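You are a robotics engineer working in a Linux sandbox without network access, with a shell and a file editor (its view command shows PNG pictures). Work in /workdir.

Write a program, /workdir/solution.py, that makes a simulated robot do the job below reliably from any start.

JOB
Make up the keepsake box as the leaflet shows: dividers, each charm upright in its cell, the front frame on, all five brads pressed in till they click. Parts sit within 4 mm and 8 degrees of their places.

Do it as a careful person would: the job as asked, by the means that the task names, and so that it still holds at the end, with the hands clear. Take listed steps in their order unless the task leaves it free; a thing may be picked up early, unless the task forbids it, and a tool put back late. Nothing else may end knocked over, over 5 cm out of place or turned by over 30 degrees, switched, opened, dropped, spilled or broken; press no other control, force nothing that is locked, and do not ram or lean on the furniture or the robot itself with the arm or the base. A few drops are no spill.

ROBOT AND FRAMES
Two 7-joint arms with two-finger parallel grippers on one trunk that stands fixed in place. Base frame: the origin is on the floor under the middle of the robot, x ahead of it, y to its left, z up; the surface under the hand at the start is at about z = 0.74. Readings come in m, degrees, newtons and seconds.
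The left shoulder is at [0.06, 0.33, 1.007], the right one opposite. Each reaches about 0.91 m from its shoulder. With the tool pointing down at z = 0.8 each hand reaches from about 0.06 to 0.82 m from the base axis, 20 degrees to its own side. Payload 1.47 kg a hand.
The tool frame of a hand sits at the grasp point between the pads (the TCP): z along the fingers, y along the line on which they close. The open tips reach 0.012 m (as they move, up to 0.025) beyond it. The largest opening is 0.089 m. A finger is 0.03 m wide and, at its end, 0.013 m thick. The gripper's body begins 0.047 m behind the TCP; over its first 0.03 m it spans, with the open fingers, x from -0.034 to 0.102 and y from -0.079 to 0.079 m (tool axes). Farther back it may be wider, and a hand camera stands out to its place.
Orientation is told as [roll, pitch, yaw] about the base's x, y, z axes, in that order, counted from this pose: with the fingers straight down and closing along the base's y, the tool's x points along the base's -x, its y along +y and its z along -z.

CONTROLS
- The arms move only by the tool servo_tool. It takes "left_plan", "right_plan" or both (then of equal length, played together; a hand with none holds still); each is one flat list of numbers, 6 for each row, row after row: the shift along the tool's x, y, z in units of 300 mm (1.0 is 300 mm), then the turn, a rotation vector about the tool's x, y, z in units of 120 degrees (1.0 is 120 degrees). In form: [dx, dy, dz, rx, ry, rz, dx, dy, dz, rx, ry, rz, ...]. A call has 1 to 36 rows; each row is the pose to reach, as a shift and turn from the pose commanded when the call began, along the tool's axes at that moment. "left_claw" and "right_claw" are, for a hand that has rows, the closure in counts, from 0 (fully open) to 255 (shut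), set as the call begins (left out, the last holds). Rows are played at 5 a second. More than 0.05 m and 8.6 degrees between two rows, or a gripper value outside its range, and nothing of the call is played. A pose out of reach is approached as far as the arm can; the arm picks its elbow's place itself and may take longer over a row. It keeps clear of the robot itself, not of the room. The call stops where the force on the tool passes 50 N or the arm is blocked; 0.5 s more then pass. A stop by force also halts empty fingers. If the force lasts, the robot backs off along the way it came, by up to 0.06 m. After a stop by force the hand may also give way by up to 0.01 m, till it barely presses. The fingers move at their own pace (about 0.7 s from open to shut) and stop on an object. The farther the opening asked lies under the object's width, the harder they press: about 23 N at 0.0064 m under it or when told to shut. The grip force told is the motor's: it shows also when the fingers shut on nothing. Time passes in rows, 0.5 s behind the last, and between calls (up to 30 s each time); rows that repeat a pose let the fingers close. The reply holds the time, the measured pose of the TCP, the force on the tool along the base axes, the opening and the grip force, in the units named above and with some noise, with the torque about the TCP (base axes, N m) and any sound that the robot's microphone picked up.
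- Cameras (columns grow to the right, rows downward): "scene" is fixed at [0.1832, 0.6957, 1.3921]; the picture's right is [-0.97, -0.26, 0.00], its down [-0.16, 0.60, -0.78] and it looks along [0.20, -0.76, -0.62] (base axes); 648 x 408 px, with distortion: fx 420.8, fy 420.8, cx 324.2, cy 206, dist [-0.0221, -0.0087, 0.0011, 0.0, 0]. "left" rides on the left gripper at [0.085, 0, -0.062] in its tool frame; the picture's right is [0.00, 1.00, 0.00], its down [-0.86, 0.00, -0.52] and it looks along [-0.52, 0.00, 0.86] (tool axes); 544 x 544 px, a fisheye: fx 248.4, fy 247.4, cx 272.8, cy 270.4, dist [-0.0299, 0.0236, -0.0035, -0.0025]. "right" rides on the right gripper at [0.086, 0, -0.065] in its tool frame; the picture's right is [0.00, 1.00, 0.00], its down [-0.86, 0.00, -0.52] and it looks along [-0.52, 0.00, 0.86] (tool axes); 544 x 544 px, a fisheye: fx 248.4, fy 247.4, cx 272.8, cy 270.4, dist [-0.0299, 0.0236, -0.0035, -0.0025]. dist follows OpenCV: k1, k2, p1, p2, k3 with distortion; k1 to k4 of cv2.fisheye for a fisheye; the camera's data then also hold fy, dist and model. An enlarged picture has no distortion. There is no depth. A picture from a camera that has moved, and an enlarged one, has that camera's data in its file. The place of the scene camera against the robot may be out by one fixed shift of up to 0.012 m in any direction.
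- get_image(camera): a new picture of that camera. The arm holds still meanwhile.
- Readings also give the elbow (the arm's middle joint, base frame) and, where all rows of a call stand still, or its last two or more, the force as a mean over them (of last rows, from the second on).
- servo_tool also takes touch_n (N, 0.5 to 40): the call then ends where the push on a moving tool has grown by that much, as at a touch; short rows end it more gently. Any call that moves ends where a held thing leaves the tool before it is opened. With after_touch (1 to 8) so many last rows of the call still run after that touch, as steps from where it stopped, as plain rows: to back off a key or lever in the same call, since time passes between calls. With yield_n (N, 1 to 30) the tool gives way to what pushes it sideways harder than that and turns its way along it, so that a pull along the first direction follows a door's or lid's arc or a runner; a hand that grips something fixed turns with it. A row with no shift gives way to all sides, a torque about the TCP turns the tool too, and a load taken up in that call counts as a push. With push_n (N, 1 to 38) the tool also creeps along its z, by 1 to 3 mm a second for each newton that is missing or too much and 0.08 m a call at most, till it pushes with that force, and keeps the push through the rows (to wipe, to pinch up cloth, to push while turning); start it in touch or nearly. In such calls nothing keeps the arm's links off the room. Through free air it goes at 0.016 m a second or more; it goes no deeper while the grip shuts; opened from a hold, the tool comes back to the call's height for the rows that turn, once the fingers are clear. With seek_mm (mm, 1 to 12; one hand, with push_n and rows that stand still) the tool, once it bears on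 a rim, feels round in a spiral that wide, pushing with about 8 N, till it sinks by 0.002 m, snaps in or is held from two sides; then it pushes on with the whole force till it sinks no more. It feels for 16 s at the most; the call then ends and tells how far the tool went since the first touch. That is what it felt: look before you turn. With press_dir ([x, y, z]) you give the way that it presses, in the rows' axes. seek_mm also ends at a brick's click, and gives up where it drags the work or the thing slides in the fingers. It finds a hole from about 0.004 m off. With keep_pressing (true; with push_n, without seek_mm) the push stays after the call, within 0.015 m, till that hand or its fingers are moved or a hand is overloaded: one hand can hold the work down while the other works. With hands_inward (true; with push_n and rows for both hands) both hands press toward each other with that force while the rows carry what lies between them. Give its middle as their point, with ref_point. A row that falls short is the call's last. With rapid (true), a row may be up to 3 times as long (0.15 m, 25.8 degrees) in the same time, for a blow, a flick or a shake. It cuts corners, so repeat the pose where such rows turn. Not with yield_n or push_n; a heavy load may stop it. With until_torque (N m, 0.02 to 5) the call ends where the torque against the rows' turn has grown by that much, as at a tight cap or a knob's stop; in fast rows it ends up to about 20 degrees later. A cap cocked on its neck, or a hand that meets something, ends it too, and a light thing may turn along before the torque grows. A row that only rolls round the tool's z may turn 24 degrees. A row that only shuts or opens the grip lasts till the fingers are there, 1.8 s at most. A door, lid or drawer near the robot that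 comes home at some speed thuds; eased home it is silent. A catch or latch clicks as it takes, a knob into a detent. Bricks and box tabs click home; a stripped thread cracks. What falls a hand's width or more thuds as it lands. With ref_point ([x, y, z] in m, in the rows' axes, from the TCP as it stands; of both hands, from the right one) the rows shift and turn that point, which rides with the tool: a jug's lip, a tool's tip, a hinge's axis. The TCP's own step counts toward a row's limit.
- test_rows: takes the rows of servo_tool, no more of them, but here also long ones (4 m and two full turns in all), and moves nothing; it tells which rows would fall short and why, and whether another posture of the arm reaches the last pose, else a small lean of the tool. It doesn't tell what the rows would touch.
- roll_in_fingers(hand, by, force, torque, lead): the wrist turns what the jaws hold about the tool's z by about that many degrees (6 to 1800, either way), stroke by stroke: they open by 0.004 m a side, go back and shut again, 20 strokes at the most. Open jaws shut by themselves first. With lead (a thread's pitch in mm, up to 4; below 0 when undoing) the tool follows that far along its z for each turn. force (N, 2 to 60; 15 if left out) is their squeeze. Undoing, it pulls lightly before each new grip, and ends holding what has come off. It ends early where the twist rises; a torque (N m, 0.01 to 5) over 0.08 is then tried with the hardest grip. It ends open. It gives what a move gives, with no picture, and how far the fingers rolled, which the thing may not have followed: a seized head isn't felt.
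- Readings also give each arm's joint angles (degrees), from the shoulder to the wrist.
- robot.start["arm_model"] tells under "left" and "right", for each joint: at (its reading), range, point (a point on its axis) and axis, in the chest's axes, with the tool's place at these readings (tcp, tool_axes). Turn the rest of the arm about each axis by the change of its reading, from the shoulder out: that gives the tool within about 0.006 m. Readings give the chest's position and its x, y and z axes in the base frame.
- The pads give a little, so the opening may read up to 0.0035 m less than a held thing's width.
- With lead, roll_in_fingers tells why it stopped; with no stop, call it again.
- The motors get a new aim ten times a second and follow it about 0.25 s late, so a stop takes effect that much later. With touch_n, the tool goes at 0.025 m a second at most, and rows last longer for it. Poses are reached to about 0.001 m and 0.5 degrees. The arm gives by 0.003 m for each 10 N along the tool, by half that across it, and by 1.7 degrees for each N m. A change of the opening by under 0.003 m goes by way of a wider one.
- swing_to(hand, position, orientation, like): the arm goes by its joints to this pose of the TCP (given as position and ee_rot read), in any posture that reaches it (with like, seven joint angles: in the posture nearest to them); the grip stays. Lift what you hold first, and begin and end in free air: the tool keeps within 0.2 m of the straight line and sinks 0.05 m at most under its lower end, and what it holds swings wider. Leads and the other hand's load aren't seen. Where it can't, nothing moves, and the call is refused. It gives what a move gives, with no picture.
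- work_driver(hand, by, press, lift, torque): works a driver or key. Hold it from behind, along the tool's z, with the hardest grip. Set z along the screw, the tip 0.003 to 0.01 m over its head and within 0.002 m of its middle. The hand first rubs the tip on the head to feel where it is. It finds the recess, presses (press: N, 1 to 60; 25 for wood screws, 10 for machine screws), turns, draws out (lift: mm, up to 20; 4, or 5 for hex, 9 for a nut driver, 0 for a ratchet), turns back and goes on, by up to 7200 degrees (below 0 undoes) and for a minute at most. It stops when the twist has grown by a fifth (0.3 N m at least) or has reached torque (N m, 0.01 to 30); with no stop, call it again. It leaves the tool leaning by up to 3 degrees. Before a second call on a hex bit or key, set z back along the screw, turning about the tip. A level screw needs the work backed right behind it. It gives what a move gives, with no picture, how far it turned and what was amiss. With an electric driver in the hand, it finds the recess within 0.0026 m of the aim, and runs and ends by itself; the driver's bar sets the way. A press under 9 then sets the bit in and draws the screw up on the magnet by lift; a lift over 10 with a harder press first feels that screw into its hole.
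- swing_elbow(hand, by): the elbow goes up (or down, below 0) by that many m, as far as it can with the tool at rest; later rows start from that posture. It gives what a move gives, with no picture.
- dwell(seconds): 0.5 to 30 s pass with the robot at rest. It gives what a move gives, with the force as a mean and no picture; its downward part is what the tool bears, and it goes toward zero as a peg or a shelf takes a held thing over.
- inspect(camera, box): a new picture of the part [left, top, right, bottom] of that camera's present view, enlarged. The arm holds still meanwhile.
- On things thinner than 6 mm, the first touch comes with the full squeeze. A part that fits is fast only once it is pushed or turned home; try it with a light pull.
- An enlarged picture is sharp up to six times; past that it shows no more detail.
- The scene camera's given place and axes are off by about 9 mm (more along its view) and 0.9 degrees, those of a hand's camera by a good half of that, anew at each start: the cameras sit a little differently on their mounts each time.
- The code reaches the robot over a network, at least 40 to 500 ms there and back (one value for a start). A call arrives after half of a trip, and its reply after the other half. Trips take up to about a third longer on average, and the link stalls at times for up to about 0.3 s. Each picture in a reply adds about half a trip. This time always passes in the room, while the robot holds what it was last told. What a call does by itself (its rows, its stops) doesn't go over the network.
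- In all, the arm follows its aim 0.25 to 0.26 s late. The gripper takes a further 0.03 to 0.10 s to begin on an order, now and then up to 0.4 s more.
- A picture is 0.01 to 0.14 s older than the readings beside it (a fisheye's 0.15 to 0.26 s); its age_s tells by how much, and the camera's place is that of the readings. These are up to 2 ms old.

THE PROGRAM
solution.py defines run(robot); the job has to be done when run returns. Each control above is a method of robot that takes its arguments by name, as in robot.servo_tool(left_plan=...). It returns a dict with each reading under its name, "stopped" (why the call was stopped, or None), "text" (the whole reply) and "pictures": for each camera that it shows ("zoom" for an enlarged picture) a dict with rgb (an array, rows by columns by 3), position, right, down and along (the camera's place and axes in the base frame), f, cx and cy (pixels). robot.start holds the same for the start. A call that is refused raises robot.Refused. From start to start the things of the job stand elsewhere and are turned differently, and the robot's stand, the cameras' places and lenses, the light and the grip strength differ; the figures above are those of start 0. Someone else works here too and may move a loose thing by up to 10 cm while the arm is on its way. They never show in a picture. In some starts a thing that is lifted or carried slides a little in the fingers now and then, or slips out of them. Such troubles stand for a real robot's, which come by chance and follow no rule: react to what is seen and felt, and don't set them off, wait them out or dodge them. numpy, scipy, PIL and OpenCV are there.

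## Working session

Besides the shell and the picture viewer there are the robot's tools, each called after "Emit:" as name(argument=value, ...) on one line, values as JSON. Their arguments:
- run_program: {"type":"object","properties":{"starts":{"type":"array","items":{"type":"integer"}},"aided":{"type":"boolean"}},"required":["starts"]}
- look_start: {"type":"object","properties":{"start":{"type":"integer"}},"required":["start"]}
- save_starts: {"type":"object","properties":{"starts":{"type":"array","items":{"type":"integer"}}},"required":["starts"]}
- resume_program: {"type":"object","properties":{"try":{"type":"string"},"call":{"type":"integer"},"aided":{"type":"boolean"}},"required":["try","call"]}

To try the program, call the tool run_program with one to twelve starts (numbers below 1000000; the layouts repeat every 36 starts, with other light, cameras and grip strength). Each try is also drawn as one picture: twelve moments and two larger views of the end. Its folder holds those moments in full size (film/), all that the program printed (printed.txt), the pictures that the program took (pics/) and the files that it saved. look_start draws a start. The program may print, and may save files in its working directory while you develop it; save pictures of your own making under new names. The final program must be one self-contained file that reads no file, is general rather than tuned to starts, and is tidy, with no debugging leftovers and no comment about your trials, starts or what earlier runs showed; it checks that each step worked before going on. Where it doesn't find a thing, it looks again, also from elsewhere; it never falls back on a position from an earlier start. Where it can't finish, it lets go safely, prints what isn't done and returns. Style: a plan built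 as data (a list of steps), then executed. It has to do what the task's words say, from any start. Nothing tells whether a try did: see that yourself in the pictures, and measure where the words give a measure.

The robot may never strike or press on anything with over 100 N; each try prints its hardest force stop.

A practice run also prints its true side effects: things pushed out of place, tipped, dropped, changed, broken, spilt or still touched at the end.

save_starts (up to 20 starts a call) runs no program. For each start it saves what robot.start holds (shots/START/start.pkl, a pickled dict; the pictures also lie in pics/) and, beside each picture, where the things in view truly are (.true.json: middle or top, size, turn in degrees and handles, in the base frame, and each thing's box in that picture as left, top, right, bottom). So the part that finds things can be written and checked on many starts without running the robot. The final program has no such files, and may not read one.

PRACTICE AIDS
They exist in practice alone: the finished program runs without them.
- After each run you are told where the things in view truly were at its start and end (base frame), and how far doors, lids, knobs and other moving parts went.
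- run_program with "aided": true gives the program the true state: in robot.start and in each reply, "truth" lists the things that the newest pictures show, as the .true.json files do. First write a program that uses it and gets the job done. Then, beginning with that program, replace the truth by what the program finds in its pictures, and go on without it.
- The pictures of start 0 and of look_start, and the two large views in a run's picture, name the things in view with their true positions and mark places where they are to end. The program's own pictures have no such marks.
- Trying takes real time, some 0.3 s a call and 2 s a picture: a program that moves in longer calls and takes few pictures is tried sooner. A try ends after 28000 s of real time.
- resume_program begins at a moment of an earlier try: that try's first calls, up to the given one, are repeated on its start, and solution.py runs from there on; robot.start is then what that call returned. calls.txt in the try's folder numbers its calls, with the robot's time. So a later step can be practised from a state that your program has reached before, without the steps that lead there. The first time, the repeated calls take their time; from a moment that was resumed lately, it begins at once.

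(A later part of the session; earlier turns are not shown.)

```bash
cd /workdir && wc -l src/*.py && cat dev/build.sh && cat src/a_base.py src/b_camera.py src/c_arm.py src/d_hand.py
```

```text
  123 src/a_base.py
   99 src/b_camera.py
  112 src/c_arm.py
  136 src/d_hand.py
  216 src/e_shapes.py
  118 src/f1_vision.py
  298 src/f2_parts.py
   41 src/f3_kinds.py
   94 src/g_room.py
   79 src/h_planner.py
  240 src/i_bench.py
  206 src/j_handling.py
  148 src/k_job.py
 1910 total
#!/bin/bash
# build.sh [extra files]: concatenates the modules (and dev overlays) into solution.py
cd /workdir; cat src/[a-y]*_*.py "$@" > solution.py; python3 -c "import ast;ast.parse(open('solution.py').read())"
"""Makes up the keepsake box: dividers, charms, front frame and brads, in the leaflet's order.

Lengths are in metres. Poses are 4 x 4 matrices in the base frame. A part's own frame has its origin in the middle of
its underside (a brad's: under its head) and, once the part is in the box, the box's axes: x toward the hanger, z up.
"""
import itertools
from dataclasses import dataclass, field, replace
from functools import partial

import cv2
import numpy as np
from scipy.optimize import least_squares
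from scipy.spatial import ConvexHull
from scipy.spatial.transform import Rotation

MM = 0.001
UP = np.array([0.0, 0.0, 1.0])


class Trouble(Exception):
    """An action did not work out; the step that it belongs to may be tried again."""


# ---------------------------------------------------------------------------------------------------------- geometry

def pose(position=(0, 0, 0), rotation=None):
    matrix = np.eye(4)
    matrix[:3, 3] = position
    if rotation is not None:
        matrix[:3, :3] = rotation
    return matrix


def turn(axis, degrees):
    """The rotation about the named axis, as a pose."""
    return pose(rotation=Rotation.from_euler(axis, degrees, degrees=True).as_matrix())


def shift(x=0.0, y=0.0, z=0.0):
    return pose((x, y, z))


def nudge(vector):
    """The pose for a shift and a rotation vector (radians)."""
    return pose(vector[:3], Rotation.from_rotvec(vector[3:6]).as_matrix())


def inverse(matrix):
    return pose(-matrix[:3, :3].T @ matrix[:3, 3], matrix[:3, :3].T)


def apply(matrix, points):
    return np.asarray(points, float) @ matrix[:3, :3].T + matrix[:3, 3]


def unit(vectors):
    vectors = np.asarray(vectors, float)
    return vectors / np.maximum(np.linalg.norm(vectors, axis=-1, keepdims=True), 1e-12)


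def gap(first, second):
    """How far two poses are apart: metres and degrees."""
    angle = Rotation.from_matrix(first[:3, :3].T @ second[:3, :3]).magnitude()
    return np.linalg.norm(first[:3, 3] - second[:3, 3]), np.degrees(angle)


def lean(matrix):
    """The angle in degrees between a pose's z axis and the vertical."""
    return np.degrees(np.arccos(np.clip(matrix[2, 2], -1, 1)))


def heading(matrix):
    return np.degrees(np.arctan2(matrix[1, 0] - matrix[0, 1], matrix[0, 0] + matrix[1, 1]))


def between(first, second, share):
    rotation = Rotation.from_matrix(first[:3, :3].T @ second[:3, :3]).as_rotvec()
    return pose(first[:3, 3] + share * (second[:3, 3] - first[:3, 3]),
                first[:3, :3] @ Rotation.from_rotvec(share * rotation).as_matrix())


def raised(matrix, height):
    return shift(z=height) @ matrix


@dataclass
class Block:
    """A cuboid: the pose of its middle and its half sizes."""
    pose: np.ndarray
    half: np.ndarray

    def moved(self, matrix):
        return Block(matrix @ self.pose, self.half)

    def corners(self):
        return apply(self.pose, np.array(list(itertools.product((-1, 1), repeat=3))) * self.half)

    def distance(self, points):
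        """The signed distance of points from the surface."""
        return self.distance_within(np.moveaxis((points - self.pose[:3, 3]) @ self.pose[:3, :3], -1, 0))

    def distance_within(self, coordinates):
        """The same for points given as the arrays of their x, y and z in the cuboid's own frame."""
        x, y, z = (np.abs(values) - float(half) for values, half in zip(coordinates, self.half))
        outside = np.sqrt(np.maximum(x, 0) ** 2 + np.maximum(y, 0) ** 2 + np.maximum(z, 0) ** 2)
        return outside + np.minimum(np.maximum(np.maximum(x, y), z), 0)

    def hides(self, points, eye, margin=0.0):
        """Whether the cuboid, grown by the margin, lies between each point and the eye."""
        start = (points - self.pose[:3, 3]) @ self.pose[:3, :3]
        way = (eye - points) @ self.pose[:3, :3]
        way = np.where(np.abs(way) < 1e-9, 1e-9, way)
        near, far = (-self.half - margin - start) / way, (self.half + margin - start) / way
        enter, leave = np.minimum(near, far).max(axis=-1), np.maximum(near, far).min(axis=-1)
        return (enter < leave) & (leave > 0) & (enter < 1)


def block(x, y, z):
    """The cuboid with these ranges, given in millimetres."""
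    ranges = np.sort(np.array([x, y, z], float), axis=1) * MM
    return Block(pose(ranges.mean(axis=1)), (ranges[:, 1] - ranges[:, 0]) / 2)


# ----------------------------------------------------------------------------------------------------------- pictures

def tones(rgb, white):
    """Colours as a log brightness and two log ratios that give the hue (their angle) and its depth (their length)."""
    logs = np.log(np.asarray(rgb, np.float32) / white.astype(np.float32) + 0.03)
    return logs @ np.array([[0.333, 0.333, 0.333], [0.816, -0.408, -0.408], [0, 0.707, -0.707]], np.float32).T


class View:
    """A picture from a hand's camera, with the tool's pose and the camera's pose in the tool frame (its mount)."""

    def __init__(self, picture, tool, mount, white, blockers):
        self.picture, self.tool, self.white, self.blockers = picture, tool, white, blockers
        self.rgb = np.ascontiguousarray(picture["rgb"])
        self.focal = np.array([picture["f"], picture.get("fy", picture["f"])])
        self.centre = np.array([picture["cx"], picture["cy"]])
        self.fisheye = picture.get("model") == "fisheye"
        self.dist = picture.get("dist")
        self.size = np.array(self.rgb.shape[1::-1])
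        self.remount(mount)

    def remount(self, mount):
        self.mount, self.pose = mount, self.tool @ mount
        self.eye = self.pose[:3, 3]

    def behind(self, solids):
        """The same view, in which these blocks hide things too."""
        cores = [Block(solid.pose, solid.half - 1.5 * MM) for solid in solids if solid.half.min() > 2 * MM]
        return View(self.picture, self.tool, self.mount, self.white, self.blockers + cores)

    def _bend(self, angle):
        return 1 + sum(k * angle ** (2 * n + 2) for n, k in enumerate(self.dist))

    def project(self, points):
        local = (np.asarray(points, float) - self.eye) @ self.pose[:3, :3]
        side, depth = local[..., :2], local[..., 2:]
        if self.fisheye:
            radius = np.maximum(np.linalg.norm(side, axis=-1, keepdims=True), 1e-12)
            angle = np.arctan2(radius, depth)
            flat = side / radius * angle * self._bend(np.minimum(angle, 1.4))
        else:
            flat = side / np.maximum(depth, 1e-3)
        return flat * self.focal + self.centre

    def rays(self, pixels):
        flat = (np.asarray(pixels, float) - self.centre) / self.focal
        if self.fisheye:
            bent = angle = np.maximum(np.linalg.norm(flat, axis=-1, keepdims=True), 1e-12)
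            for _ in range(6):
                angle = bent / self._bend(np.minimum(angle, 1.4))
            local = np.concatenate([flat / bent * np.sin(angle), np.cos(angle)], axis=-1)
        else:
            local = np.concatenate([flat, np.ones_like(flat[..., :1])], axis=-1)
        return unit(local) @ self.pose[:3, :3].T

    def on_level(self, pixels, height):
        """Where the pixels' rays meet the level plane at that height."""
        rays = self.rays(pixels)
        return self.eye + rays * (height - self.eye[2]) / np.minimum(rays[..., 2:], -1e-6)

    def grain(self, points):
        """The size of a pixel at the points."""
        return np.linalg.norm(np.mean(points, axis=0) - self.eye) / self.focal[0]

    def shows(self, points, border=4):
        """Whether the points lie in the picture and are not behind the hand."""
        points = np.asarray(points, float)
        pixels = self.project(points)
        seen = ((pixels >= border) & (pixels < self.size - 1 - border)).all(axis=-1)
        if self.fisheye:
            seen &= np.linalg.norm(pixels - self.centre, axis=-1) < self.size.min() / 2 - 8 - border
        for blocker in self.blockers:
            seen &= ~blocker.hides(points, self.eye)
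        return seen

    def sample(self, pixels, image=None):
        """The image's values at an (n, m, 2) array of pixels."""
        image = self.rgb if image is None else image
        return cv2.remap(image, np.asarray(pixels, np.float32), None, cv2.INTER_LINEAR,
                         borderMode=cv2.BORDER_REPLICATE).astype(np.float32)


class Chart:
    """A true-to-scale grid on the xy plane of a pose. Rows run against x and columns against y."""

    def __init__(self, plane, half, step):
        self.plane, self.step = plane, step
        self.reach = np.round(np.broadcast_to(half, 2) / step).astype(int)
        self.shape = tuple(2 * self.reach + 1)
        self.points = self.point(np.stack(np.indices(self.shape), axis=-1))

    def point(self, cells):
        flat = (self.reach - np.asarray(cells, float)) * self.step
        return apply(self.plane, np.concatenate([flat, np.zeros_like(flat[..., :1])], axis=-1))

    def draw(self, view, image=None):
        return view.sample(view.project(self.points), image)


# --------------------------------------------------------------------------------------------------------------- arms

TOOL_DOWN = np.diag([-1.0, 1.0, -1.0, 1.0])
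CAMERA = np.array([0.085, 0.0, -0.062])
CAMERA_AIM = unit([-0.36, 0.0, 0.93])
WIDEST, PICK_PLAY, PUT_PLAY = 89 * MM, 12 * MM, 5 * MM
OPENINGS = np.array([0.0, 7.7, 18.7, 32.8, 46.9, 68.2, 88.8]) * MM
CLAW_COUNTS = np.array([251, 230, 200, 160, 120, 60, 0])
TIP_REACH = np.array([25.0, 25.2, 25.3, 24.7, 23.4, 19.4, 12.2]) * MM


def tip_reach(opening):
    """How far the fingertips reach beyond the TCP."""
    return float(np.interp(opening, OPENINGS, TIP_REACH))


def hand_blocks(opening):
    """The fingers, their links and the gripper's body, in the tool frame."""
    inner, tip = opening / 2 / MM, tip_reach(opening) / MM
    blocks = [block((-34, 34), (-60, 60), (-150, -47))]
    for side in (-1, 1):
        blocks.append(block((-15, 15), (side * inner, side * (inner + 13)), (tip - 40, tip)))
        blocks.append(block((-19, 19), (side * inner, side * (inner + 35)), (-70, tip - 36)))
    return blocks


def finger_balls(width, play=0.0):
    """Small balls (x, y, z, radius in the tool frame) on the room that the fingers sweep as they open by the play."""
    inner, outer, tip = width / 2 / MM, (width + play) / 2 / MM + 13, tip_reach(width) / MM
    return np.array([(x, side * y, tip - z, 0.5) for side in (-1, 1) for x in np.linspace(-14.5, 14.5, 7)
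                     for y in np.linspace(inner + 0.5, outer - 0.5, 4) for z in (0.5, 8, 17, 28)
                     if z < 1 or abs(x) > 14 or y > outer - 1]) * MM


def body_balls(width):
    """Balls that enclose the fingers' links, the gripper's body, its camera and the wrist."""
    inner, tip = width / 2 / MM, tip_reach(width) / MM
    balls = [(0, 0, -z, 50) for z in (100, 150, 200, 250)]
    balls += [(85, 0, -64, 24), (62, 0, -95, 22), (40, 0, -125, 22), (-50, 0, -135, 30)]
    for side in (-1, 1):
        balls += [(0, side * (inner + 15), tip - 52, 20), (0, side * 48, -78, 32)]
    return np.array(balls) * MM


def clearance(tools, balls, obstacles, enough=0.03):
    """For each tool pose, how far the balls that ride on it keep from the obstacles, as far as that is under enough."""
    tools = np.asarray(tools).reshape(-1, 4, 4)
    middle = (balls[:, :3].min(axis=0) + balls[:, :3].max(axis=0)) / 2
    reach = (np.linalg.norm(balls[:, :3] - middle, axis=1) + balls[:, 3]).max()
    middles = tools[:, :3, :3] @ middle + tools[:, :3, 3]
    centres = np.vstack([balls[:, :3].T, np.ones(len(balls))]).astype(np.float32)
    least = np.full(len(tools), enough)
    for obstacle in obstacles:
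        near = (obstacle.distance(middles) < reach + least) & (least > -5 * MM)
        if near.any():
            local = (inverse(obstacle.pose) @ tools[near])[:, :3].transpose(1, 0, 2).astype(np.float32) @ centres
            least[near] = np.minimum(least[near], (obstacle.distance_within(local) - balls[:, 3]).min(axis=1))
    return least


class Kinematics:
    """An arm's joints, for many postures at once."""

    def __init__(self, model, chest):
        self.zero, self.limits = np.radians(model["at"]), np.radians(model["range"])
        self.points = apply(chest, model["point"])
        self.axes = unit(model["axis"]) @ chest[:3, :3].T
        self.tool = chest @ pose(model["tcp"], Rotation.from_matrix(np.array(model["tool_axes"]).T).as_matrix())
        self.shoulder = self.points[0]
        self.screws = np.zeros((7, 4, 4))
        self.screws[:, :3, :3] = np.cross(np.eye(3), self.axes[:, None])
        self.screws[:, :3, 3] = np.cross(self.points, self.axes)

    def forward(self, joints):
        """The tool's poses, and each joint's point and axis."""
        angles = (joints - self.zero)[..., None, None]
        chain = np.eye(4) + np.sin(angles) * self.screws + (1 - np.cos(angles)) * (self.screws @ self.screws)
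        for joint in range(1, 7):
            chain[:, joint] = chain[:, joint - 1] @ chain[:, joint]
        points, axes = ((chain[..., :3, :3] @ vectors[..., None])[..., 0] for vectors in (self.points, self.axes))
        return chain[:, -1] @ self.tool, points + chain[..., :3, 3], axes

    def solve(self, targets):
        """Elbow-up postures for the tool poses, and how many degrees each keeps from a limit (below 0: no reach)."""
        targets = np.asarray(targets)
        wrist = targets[:, :3, 3] - 0.25 * targets[:, :3, 2] - self.shoulder
        joints = np.tile(np.radians([0.0, 10, 0, 115, 0, 55, 0]), (len(targets), 1))
        joints[:, 0] = np.arctan2(wrist[:, 1], wrist[:, 0]) * self.axes[0, 2]
        tool, _, axes = self.forward(joints)
        joints[:, 6] = np.arctan2((np.cross(tool[:, :3, 0], targets[:, :3, 0]) * axes[:, 6]).sum(axis=1),
                                  (tool[:, :3, 0] * targets[:, :3, 0]).sum(axis=1))
        ease = np.array([1, 1, 0.05, 1, 0.5, 1, 1])
        short = np.ones(len(targets), bool)
        for _ in range(16):
            tool, points, axes = self.forward(joints[short])
            twist = np.cross(tool[:, :3, :3], targets[short, :3, :3], axis=1).sum(axis=2) / 2
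            error = np.concatenate([targets[short, :3, 3] - tool[:, :3, 3], 0.3 * twist], axis=1)
            slopes = np.concatenate([np.cross(axes, tool[:, None, :3, 3] - points), 0.3 * axes], axis=2)
            weighted = slopes * ease[:, None]
            system = weighted.transpose(0, 2, 1) @ slopes + 2e-4 * np.eye(6)
            step = (weighted @ np.linalg.solve(system, error[..., None]))[..., 0]
            joints[short] += step * np.minimum(1, 0.35 / np.maximum(np.abs(step).max(axis=1, keepdims=True), 1e-9))
            short[short] = np.linalg.norm(error, axis=1) > 0.5 * MM
            if not short.any():
                break
        joints[:, 6] = (joints[:, 6] + np.pi) % (2 * np.pi) - np.pi
        room = np.degrees(np.minimum(joints - self.limits[:, 0], self.limits[:, 1] - joints))
        room[:, 3] = np.minimum(room[:, 3], np.degrees(joints[:, 3]) - 35)
        room[:, 4] = 80 - np.degrees(np.abs(joints[:, 4]))
        return joints, np.where(short, -1.0, room.min(axis=1))


@dataclass
class Load:
    """What a hand holds: the part, its pose in the tool frame and the width that is gripped."""
    part: "Part"
    held: np.ndarray
    width: float


class Hand:
    """One arm with its gripper and camera. All hands share one dict of the newest readings."""

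    def __init__(self, robot, name, readings):
        self.robot, self.name, self.readings = robot, name, readings
        chest = pose(readings["chest position"], Rotation.from_matrix(np.array(readings["chest axes"]).T).as_matrix())
        self.arm = Kinematics(readings["arm_model"][name], chest)
        self.lens = readings["pictures"][name]
        axes = Rotation.from_matrix(np.array([self.lens[axis] for axis in ("right", "down", "along")]).T).as_matrix()
        self.mount = inverse(self.tool) @ pose(self.lens["position"], axes)
        self.white = np.full(3, 200.0)
        self.aim = self.tool
        self.claw = 0
        self.load = None
        self.clicks = 0

    def read(self, what):
        return self.readings[f"{self.name}_{what}"]

    @property
    def tool(self):
        return pose(self.read("position")) @ turn("xyz", self.read("ee_rot")) @ TOOL_DOWN

    @property
    def joints(self):
        return np.radians(self.read("joint angles"))

    @property
    def opening(self):
        return self.read("width")

    def balls(self):
        """Balls in the tool frame that stand for the hand, at its present and its ordered opening, and for its load."""
        ordered = np.interp(self.claw, CLAW_COUNTS[::-1], OPENINGS[::-1]) if self.load is None else self.opening
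        groups = [balls(width) for width in {self.opening, ordered} for balls in (finger_balls, body_balls)]
        if self.load is not None:
            outline = apply(self.load.held, self.load.part.shape.outline)
            groups.append(np.column_stack([outline, np.zeros(len(outline))]))
        return np.concatenate(groups)

    def call(self, control, **arguments):
        try:
            reply = getattr(self.robot, control)(**arguments)
        except self.robot.Refused as refusal:
            raise Trouble(f"{control} was refused: {refusal}") from None
        self.readings.update(reply)
        self.clicks += "snap" in reply["text"]
        return reply

    def play(self, poses, **options):
        """Goes through the poses, a row for each. Gives the last reply; its "stopped" tells of a stop."""
        for first in range(0, len(poses), 36):
            plan = []
            for target in poses[first:first + 36]:
                step = inverse(self.aim) @ target
                plan += [*(step[:3, 3] / 0.3), *(Rotation.from_matrix(step[:3, :3]).as_rotvec(degrees=True) / 120)]
            reply = self.call("servo_tool", **{f"{self.name}_plan": [float(value) for value in plan],
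                                               f"{self.name}_claw": self.claw}, **options)
            self.aim = self._commanded(poses[first:first + 36], reply["stopped"], "push_n" in options)
            if self.load is not None and self.opening < self.load.width / 2:
                raise Trouble(f"the {self.load.part.kind.name} slipped out of the fingers")
            if reply["stopped"]:
                break
        return reply

    def _commanded(self, poses, stopped, pushed):
        """The pose that the controller holds after a call, from which the next rows count."""
        aim, tool = poses[-1].copy(), self.tool
        if stopped and "measured" in stopped:
            aim = tool
        elif stopped:
            stretch = [between(a, b, share) for a, b in zip([self.aim, *poses], poses) for share in np.linspace(0, 1, 21)]
            aim = min(stretch, key=lambda option: np.linalg.norm(option[:3, 3] - tool[:3, 3]))
        elif pushed:
            aim[2, 3] = tool[2, 3]
        distance, angle = gap(aim, tool)
        return aim if distance < 6 * MM and angle < 2.5 else tool

    def rows_to(self, target, pace=0.03, start=None):
        start = self.aim if start is None else start
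        distance, angle = gap(start, target)
        count = int(max(1, np.ceil(distance / pace), np.ceil(angle / 7)))
        return [between(start, target, (row + 1) / count) for row in range(count)]

    def glide(self, target, pace=0.03, **options):
        """Goes to the pose on a straight line, by the pace each row."""
        return self.play(self.rows_to(target, pace) + [target], **options)

    def settle(self):
        """Lets the hand come to rest in free air, where the pose that it reads is the one commanded."""
        self.play([self.aim])
        distance, angle = gap(self.aim, self.tool)
        if distance > 1.2 * MM or angle > 0.7:
            self.aim = self.tool

    def swing(self, target, joints):
        angles = Rotation.from_matrix((target @ TOOL_DOWN)[:3, :3]).as_euler("xyz", degrees=True)
        reply = self.call("swing_to", hand=self.name, position=target[:3, 3].tolist(), orientation=angles.tolist(),
                          like=np.degrees(joints).tolist())
        self.aim = self.tool if reply["stopped"] else target
        return reply

    def set_opening(self, opening):
        """Sets the opening that the fingers take with the next rows."""
        self.claw = 255 if opening <= 0 else int(round(np.interp(opening, OPENINGS, CLAW_COUNTS)))

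    def grip(self, opening, rows=3):
        self.set_opening(opening)
        return self.play([self.aim] * rows)

    def view_of(self, picture):
        tool = self.tool
        return View(picture, tool, self.mount, self.white, [solid.moved(tool) for solid in hand_blocks(self.opening)])

    def look(self):
        return self.view_of(self.call("get_image", camera=self.name)["pictures"][self.name])

    def look_closely(self, points):
        """An enlarged picture of the part of the view that holds the points."""
        wide = self.view_of(self.lens)
        pixels = wide.project(points)
        low, high = pixels.min(axis=0), pixels.max(axis=0)
        half = np.clip((high - low).max() / 2 + 8, 45, 170)
        middle = np.clip((low + high) / 2, half + 20, wide.size - half - 20)
        box = [int(value) for value in (*(middle - half), *(middle + half))]
        return self.view_of(self.call("inspect", camera=self.name, box=box)["pictures"]["zoom"])
```

```bash
cd /workdir && cat src/e_shapes.py src/f1_vision.py
```

```text
# ------------------------------------------------------------------------------------------------------------- shapes

class Solid:
    """A convex body, given by its corners."""

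    def __init__(self, corners):
        self.corners = np.array(corners, float)
        self.hull = ConvexHull(self.corners)
        self.planes = np.unique(np.round(self.hull.equations, 6), axis=0)
        low, high = self.corners.min(axis=0), self.corners.max(axis=0)
        self.block = Block(pose((low + high) / 2), (high - low) / 2)

    def depth(self, points):
        """How deep the points lie inside; below 0 outside."""
        return -(points @ self.planes[:, :3].T + self.planes[:, 3]).max(axis=-1)

    def hides(self, points, eye):
        outside = points @ self.planes[:, :3].T + self.planes[:, 3]
        closing = (points - eye) @ self.planes[:, :3].T
        share = outside / np.where(np.abs(closing) < 1e-12, 1e-12, closing)
        enter = np.where(closing > 0, share, 0).max(axis=-1)
        return np.maximum(enter, 0) < np.where(closing < 0, share, 1).min(axis=-1)

    def edges(self, spacing):
        """Samples along the edges: the point, the edge's direction and the normals of the two faces that meet."""
        hull, samples = self.hull, []
        for face, others in enumerate(hull.neighbors):
            for other in others[others > face]:
                first, second = hull.equations[[face, other], :3]
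                if first @ second < 0.9999:
                    start, end = hull.points[np.intersect1d(hull.simplices[face], hull.simplices[other])]
                    count = max(int(np.ceil(np.linalg.norm(end - start) / spacing)), 4 * int(spacing > 2 * MM))
                    samples += [(start + (end - start) * (index + 0.5) / count, unit(end - start), first, second)
                                for index in range(count)]
        return np.array(samples)


def cuboid(x, y, z):
    return Solid(block(x, y, z).corners())


def lathe(profile, centre=(0, 0), sides=24):
    """A round body from (radius, height) pairs in millimetres."""
    angles = np.arange(sides) * 2 * np.pi / sides
    return Solid(np.array([(centre[0] + radius * np.cos(angle), centre[1] + radius * np.sin(angle), height)
                           for radius, height in profile for angle in angles]) * MM)


def ring(outer, inner, z):
    """Four bars round a window; the half sizes and heights are in millimetres."""
    (x, y), (u, v) = outer, inner
    return [cuboid((side * u, side * x), (-y, y), z) for side in (-1, 1)] + [
        cuboid((-u, u), (side * v, side * y), z) for side in (-1, 1)]


class Pinch:
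    """The ways to hold a part by one pair of faces: tool poses in its frame, by attitude and by spot on the pads.

    The faces are given by their middle, a turn whose y runs across them, their distance and their size, in
    millimetres. A hold has to cover the least share of what the best one covers."""

    def __init__(self, middle, across, width, size, tilts, least, cost=0.0, clear_of=()):
        self.width = width * MM
        spots = np.array([(x, 0, z) for x in np.linspace(-0.5, 0.5, 9) * size[0]
                          for z in np.linspace(-0.5, 0.5, 21) * size[1]]) * MM
        offsets = np.array([shift(aside * MM, 0, depth * MM) for aside in (0, -5, 5, -10, 10)
                            for depth in np.arange(1.5 - size[1] / 2, size[1] / 2 + 5, 1.5)])
        tips = np.array([turn("y", tilt) @ TOOL_DOWN @ turn("z", flip) for tilt in tilts for flip in (0, 180)])
        tips = tips[:, None] @ offsets
        on_pad = (spots - tips[:, :, None, :3, 3]) @ tips[:, :, :3, :3]
        share = ((np.abs(on_pad[..., 0]) < 13.5 * MM) & (on_pad[..., 2] < -0.5 * MM)).mean(axis=-1)
        share /= share.max()
        self.tools = pose(np.array(middle) * MM) @ across @ tips @ shift(z=-tip_reach(self.width))
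        room = clearance(self.tools, finger_balls(self.width, PICK_PLAY), [solid.block for solid in clear_of])
        excess = 15 * np.abs(offsets[:, 0, 3]) + 100 * np.maximum(offsets[:, 2, 3] - size[1] / 2 * MM, 0)
        self.costs = np.where((share >= least) & (room.reshape(share.shape) > 1 * MM),
                              cost + 1.5 * (1 - share) + excess, np.inf)


@dataclass
class Shape:
    """What a kind of part looks like and how it is handled."""
    solids: list
    pinches: list = ()
    turns: int = 1                  # it looks the same after so many even turns about its z
    rests: list = (np.eye(4),)      # the attitudes in which it lies still
    steady: tuple = (0,)            # those of them in which it can be set down
    drop: float = 0.0               # how far above its place it may be let go
    slack: float = 2 * MM           # how far short of its place it has passed all that it could catch on
    wobble: float = 15.0            # how far it may lean, in degrees, where it lies on an edge
    trimmings: list = ()            # further solids, which only hide things
    slides: list = ()               # shifts after which it looks nearly the same
    ends: list = ()                 # points near its ends, each with whether it lies inside
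    flip: np.ndarray = None         # a half turn after which only its markings tell a difference
    notches: list = ()              # points on its faces, each with whether a notch is cut there
    likeness_turns: int = 2
    holes: np.ndarray = field(default_factory=lambda: np.zeros((0, 3)))
    hole_radius: float = 0.0

    def __post_init__(self):
        self.corners = np.concatenate([solid.corners for solid in self.solids])
        self.middle = (self.corners.min(axis=0) + self.corners.max(axis=0)) / 2
        self.radius = np.linalg.norm(self.corners - self.middle, axis=1).max()
        self.spins = np.array([turn("z", 360 * index / self.turns) for index in range(self.turns)])
        edges = []
        for solid in self.solids:
            samples = solid.edges(max(1.2 * MM, self.radius / 35))
            point, _, first, second = samples.transpose(1, 0, 2)
            probes = point + 0.1 * MM * np.array([first - second, second - first, first + second])
            buried = [(other.depth(probes) > 0).any(axis=0) for other in self.solids if other is not solid]
            edges.append(samples[~np.any(buried, axis=0)] if buried else samples)
        self.edges = np.concatenate(edges)
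        self.outline = np.concatenate([self.edges[::max(1, len(self.edges) // 100), 0],
                                       self.corners[ConvexHull(self.corners).vertices]])

    def blocks(self, place):
        return [solid.block.moved(place) for solid in self.solids]

    def surroundings(self, place, margin):
        """Points that mark out the part, with a margin."""
        corners = apply(place, self.corners)
        return np.concatenate([corners + way * margin for way in (*np.eye(3)[:2], *-np.eye(3)[:2])])

    def sits(self, place, seat):
        """Whether no corner is farther from where the seat puts it than a part that is home can be."""
        misses = np.abs([apply(place @ spin, self.corners) - apply(seat, self.corners) for spin in self.spins])
        return (misses.max(axis=1) < (3.5 * MM, 3.5 * MM, 3 * MM)).all(axis=1).any()

    def resting(self, attitude, point):
        """The pose in which the part has this attitude and lies on a level support, its middle over the point."""
        corners = apply(attitude, self.corners)
        return pose(point - [*apply(attitude, self.middle)[:2], corners[:, 2].min()]) @ attitude


# ------------------------------------------------------------------------------------------------------------ the kit

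BY_Y, BY_X = turn("z", 0), turn("z", 90)
BOX_TOP, BOX_FLOOR, FRAME_SEAT, BRAD_SEAT = 21 * MM, 5 * MM, 17 * MM, 34 * MM
BOX_HALF = np.array([89, 101]) * MM
CELL_PITCH = np.array([49, 57]) * MM
HOLES = np.array([(82, 0), (82, 94), (82, -94), (-82, 94), (-82, -94)]) * MM
BOX_HOLES = np.column_stack([HOLES, np.full(5, BOX_TOP)])


def box_shape():
    solids = ring(BOX_HALF / MM, (75, 87), (0, 21)) + ring((75, 87), (71, 83), (0, 19))
    return Shape(solids + [cuboid((-71, 71), (-83, 83), (0, 5))], holes=BOX_HOLES, hole_radius=2.3 * MM)


def divider_shape(length, notch, whole, notched, across):
    """A strip on edge: whole over one range of heights, notched over the other. It lies along x, turned by across."""
    stretches = [(-length / 2, -notch - 3), (3 - notch, notch - 3), (notch + 3, length / 2)]
    bars = [cuboid((-length / 2, length / 2), (-2.5, 2.5), whole)] + [cuboid(x, (-2.5, 2.5), notched) for x in stretches]
    spin = turn("z", across)
    pinches = [Pinch((0, 0, 9), spin, 5, (30, 10), range(-30, 31, 10), least=0.6)]
    pinches += [Pinch(apply(spin, (along, 0, 7)), spin @ turn("x", 90), 14, (30, 5), (-15, 0, 15), least=0.5)
                for along in (-length / 3, length / 3)]
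    marks = [(apply(spin, (way * notch, y, 7 + z * np.sign(np.mean(heights) - 7))) * MM, heights == notched)
             for way in (-1, 1) for heights in (whole, notched) for y, z in ((-2.5, 4.5), (2.5, 4.5), (0, 7))]
    return Shape([Solid(apply(spin, bar.corners)) for bar in bars], pinches, turns=2, drop=2 * MM, slack=7 * MM,
                 rests=[spin @ turn("x", roll) @ inverse(spin) for roll in (0, 90, 45)],
                 slides=[pose(apply(spin, (way * 6 * MM, 0, 0))) for way in (-1, 1)],
                 ends=[(apply(spin, (way * (length / 2 + beyond), 0, 7)) * MM, beyond < 0)
                       for way in (-1, 1) for beyond in (-4, 9)],
                 flip=shift(z=14 * MM) @ spin @ turn("x", 180) @ inverse(spin), notches=marks)


def charm_shape():
    plate, stem = cuboid((-20.8, 20.8), (-24.8, 24.8), (0, 3)), cuboid((-13.8, 13.8), (-13.8, 13.8), (3, 23.9))
    tilts = (0, -10, 10, -20, 20, -30, 30, -40, 40, -50, 50, -65, 65, -80, 80)
    pinches = [Pinch((0, 0, 13.5), across, 28, (28, 21), tilts, least=0.22, clear_of=[plate]) for across in (BY_Y, BY_X)]
    pinches += [Pinch((0, 0, 1.5), across, width, (30, 3), (120, 135, 150, 180, 210, 225, 240), least=0.4, cost=2)
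                for across, width in ((BY_Y, 50), (BY_X, 42))]
    sides = [turn(axis, sign * angle) for axis, angle in (("y", 108), ("x", 118)) for sign in (-1, 1)]
    return Shape([plate, stem], pinches, rests=[np.eye(4), *sides, turn("x", 180)], steady=(0, 1, 2, 3, 4), drop=6 * MM,
                 slack=7 * MM, flip=turn("z", 180), trimmings=[lathe([(12, 24), (12, 26)], sides=8)])


def frame_shape():
    solids = ring((93.7, 105.7), (70.1, 82.1), (4, 15.9)) + ring((93.7, 105.7), (89.8, 101.8), (0, 4))
    middles = [((side * 81.9, along, 10), BY_X) for side in (-1, 1) for along in (-28.5, 28.5)]
    middles += [((along, side * 93.9, 10), BY_Y) for side in (-1, 1) for along in (-24.5, 24.5)]
    pinches = [Pinch(middle, across, 23.8, (30, 12), range(-30, 31, 15), least=0.5) for middle, across in middles]
    return Shape(solids, pinches, drop=6 * MM, flip=turn("z", 180),
                 holes=np.column_stack([HOLES, np.full(5, 16 * MM)]), hole_radius=3 * MM)


BRAD_TILTS = (-10, -5, 5, 10, *range(-165, 181, 15))


def brad_shape(head, pinches, turns):
    pin = lathe([(1.85, 0), (1.85, -17.3), (0.6, -18.9)], sides=12)
    pinches = [*pinches, Pinch((0, 0, -12), BY_Y, 3.7, (1, 14), range(120, 241, 15), least=0.6, cost=1.5, clear_of=head)]
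    return Shape([*head, pin], pinches, turns, rests=[np.eye(4), turn("x", 180), turn("x", 90)], steady=(2,),
                 drop=6 * MM, likeness_turns=turns)


def brass_shape():
    head = lathe([(9, 0), (9, 7.9), (6.3, 9.6), (3.1, 10.7), (0, 11)])
    return brad_shape([head], [Pinch((0, 0, 4.5), BY_Y, 18, (3, 9), BRAD_TILTS, least=0.55)], turns=24)


def flower_shape():
    petals = [lathe([(4.65, 0), (4.65, 8.2), (3.7, 9.4)], apply(turn("z", angle), (8.2, 0, 0))[:2], sides=12)
              for angle in range(0, 360, 60)]
    pinches = [Pinch((0, 0, 4.5), BY_Y, 23.8, (9, 9), BRAD_TILTS, least=0.5),
               Pinch((0, 0, 4.5), BY_X, 26, (3, 9), BRAD_TILTS, least=0.6, cost=0.8)]
    return brad_shape([*petals, lathe([(8.5, 0.3), (8.5, 9), (3.5, 11)], sides=12)], pinches, turns=6)


BOX, CHARM, FRAME, BRASS, FLOWER = box_shape(), charm_shape(), frame_shape(), brass_shape(), flower_shape()
LONG = divider_shape(173, 28.5, whole=(0, 7), notched=(7, 14), across=90)
SHORT = divider_shape(149, 24.5, whole=(7, 14), notched=(0, 7), across=0)
STRIP = Shape([cuboid((-12, 12), (-106, 106), (0, 22))], turns=2, wobble=0, slides=[shift(y=-6 * MM), shift(y=6 * MM)])


# ------------------------------------------------------------------------------------------------------------- seeing

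def brightness(rgb):
    return np.log(rgb.astype(np.float32).mean(axis=-1) + 6)


def spot_box(view, height):
    """The rough pose of the box, whose pale rim stands out from the mat on all four sides."""
    chart = Chart(shift(view.eye[0] + 0.1, view.eye[1], height + BOX_TOP), 0.42, 2.5 * MM)
    image = chart.draw(view, brightness(view.rgb))
    seen = view.shows(chart.points).astype(np.float32)
    half = np.round(BOX_HALF / chart.step).astype(int)
    best = (-np.inf, None)
    for angle in range(-90, 90, 3):
        spin = cv2.getRotationMatrix2D(tuple(map(float, chart.reach[::-1])), -angle, 1)
        turned, valid = (cv2.warpAffine(layer, spin, chart.shape[::-1]) for layer in (image, seen))
        score = 0
        for axis in (0, 1):
            size = (3, half[1 - axis] * 2 // 3)[::1 if axis else -1]
            bands, whole = cv2.blur(turned, size), cv2.blur(valid, size) > 0.8
            for side, along in itertools.product((-1, 1), (-2, 0, 2)):
                def band(layer, outward):
                    return np.roll(layer, (side * (half[axis] + outward), along * half[1 - axis] // 3), (axis, 1 - axis))
                step = np.clip(band(bands, -3) - band(bands, 3), -0.3, 0.3)
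                score = score + step * (band(whole, -3) & band(whole, 3))
        cell = np.unravel_index(score.argmax(), score.shape)
        if score[cell] > best[0]:
            offset = (chart.reach - cell) * chart.step
            best = (score[cell], chart.plane @ turn("z", angle) @ shift(*offset, -BOX_TOP))
    return best[1], best[0]


def hole_centre(view, plane, radius):
    """The pixel of the middle of a dark hole near the plane's origin, or None."""
    chart = Chart(plane, radius + 4 * MM, 0.2 * MM)
    if not view.shows(chart.points[::10, ::10]).all():
        return None
    image = chart.draw(view).mean(axis=-1)
    cells = np.stack(np.indices(chart.shape), axis=-1)
    middle = chart.reach.astype(float)
    for _ in range(5):
        distance = np.linalg.norm(cells - middle, axis=-1) * chart.step
        wood = np.median(image[(distance > radius + 1.2 * MM) & (distance < radius + 2.4 * MM)])
        dark = np.percentile(image[distance < radius], 30)
        if dark > 0.8 * wood:
            return None
        weight = np.clip(((wood - image) / (wood - dark) - 0.25) / 0.4, 0, 1) * (distance < radius + 1.4 * MM)
        middle = (weight[..., None] * cells).sum(axis=(0, 1)) / weight.sum()
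    found_radius = np.sqrt(weight.sum() / np.pi) * chart.step
    return view.project(chart.point(middle)) if 0.7 * radius < found_radius < 1.4 * radius else None


def spot_holes(view, guess, holes, radius, slack):
    """Finds a pattern of holes up to the slack from where the guess puts it. Gives {index: pixel}."""
    plane = guess @ shift(z=holes[0, 2])
    chart = Chart(plane, np.abs(holes[:, :2]).max() * 1.2 + slack + 0.01, 0.6 * MM)
    image = chart.draw(view, brightness(view.rgb))
    size = 2 * int(radius / chart.step * 1.7) + 1
    closed = cv2.morphologyEx(image, cv2.MORPH_CLOSE, cv2.getStructuringElement(cv2.MORPH_ELLIPSE, (size, size)))
    spots = cv2.GaussianBlur(np.minimum(closed - image, 0.6), (0, 0), radius / chart.step * 0.6)
    spots = np.maximum(spots - cv2.blur(spots, (2 * size, 2 * size)), 0) * view.shows(chart.points)
    loose = cv2.dilate(spots, np.ones((3, 3), np.uint8))
    span = int(slack / chart.step)
    give = min(1.0, slack / 0.02)
    best = (-1, None)
    for scale, angle in itertools.product(1 + give * np.linspace(-0.09, 0.09, 13), give * np.linspace(-6, 6, 13)):
        cells = np.round(chart.reach - scale * apply(turn("z", angle), holes)[:, :2] / chart.step).astype(int)
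        total = sum(np.sqrt(loose[row - span:row + span + 1, column - span:column + span + 1]) for row, column in cells)
        offset = np.unravel_index(total.argmax(), total.shape)
        if total[offset] > best[0]:
            best = (total[offset], cells + offset - span)
    found = {index: hole_centre(view, pose(chart.point(cell), plane[:3, :3]), radius) for index, cell in enumerate(best[1])}
    return {index: pixel for index, pixel in found.items() if pixel is not None}


def hole_misses(view, found, points):
    """How far, in metres across the line of sight, the holes found as {index: pixel} lie from their points."""
    return np.ravel([(view.project(points[index]) - pixel) * view.grain(points[[index]]) for index, pixel in found.items()])


def fit_poses(misses, doubts, noise):
    """The small changes of pose, one for each row of doubts, that make the misses least; and the typical miss left."""
    doubts = np.array(doubts)

    def changes(values):
        return [nudge(row) for row in values.reshape(doubts.shape) * doubts]

    def misfit(values):
        return np.concatenate([misses(*changes(values)) / noise, values])

    rough = least_squares(misfit, np.zeros(doubts.size)).x
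    best = changes(least_squares(misfit, rough, loss="cauchy", f_scale=3).x)
    return best, np.percentile(np.abs(misses(*best)), 75)


def fit_holes(view, found, guess, holes, doubt):
    """The level pose of a pattern of holes that is in doubt by so many metres, and the typical miss."""
    (change,), miss = fit_poses(lambda change: hole_misses(view, found, apply(guess @ change, holes)),
                                [(doubt, doubt, 1e-4, 1e-4, 1e-4, 6 * doubt)], 0.15 * MM)
    return guess @ change, miss


def fit_mount(sightings, box):
    """The box's pose, the camera's mount and the typical miss, from (view, holes found) pairs.

    Each view also has the noise of the arm's readings allowed for."""
    mount = sightings[0][0].mount

    def misses(box_change, mount_change, *noises):
        for (view, _), noise in zip(sightings, noises):
            view.remount(noise @ mount @ mount_change)
        return np.concatenate([hole_misses(view, found, apply(box @ box_change, BOX_HOLES)) for view, found in sightings])

    doubts = [(0.02, 0.02, 0.01, 0.002, 0.002, 0.2), (0.012,) * 3 + (0.02,) * 3]
    changes, miss = fit_poses(misses, doubts + [(0.15 * MM,) * 3 + (0.001,) * 3] * len(sightings), 0.05 * MM)
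    return box @ changes[0], mount @ changes[1], miss
```

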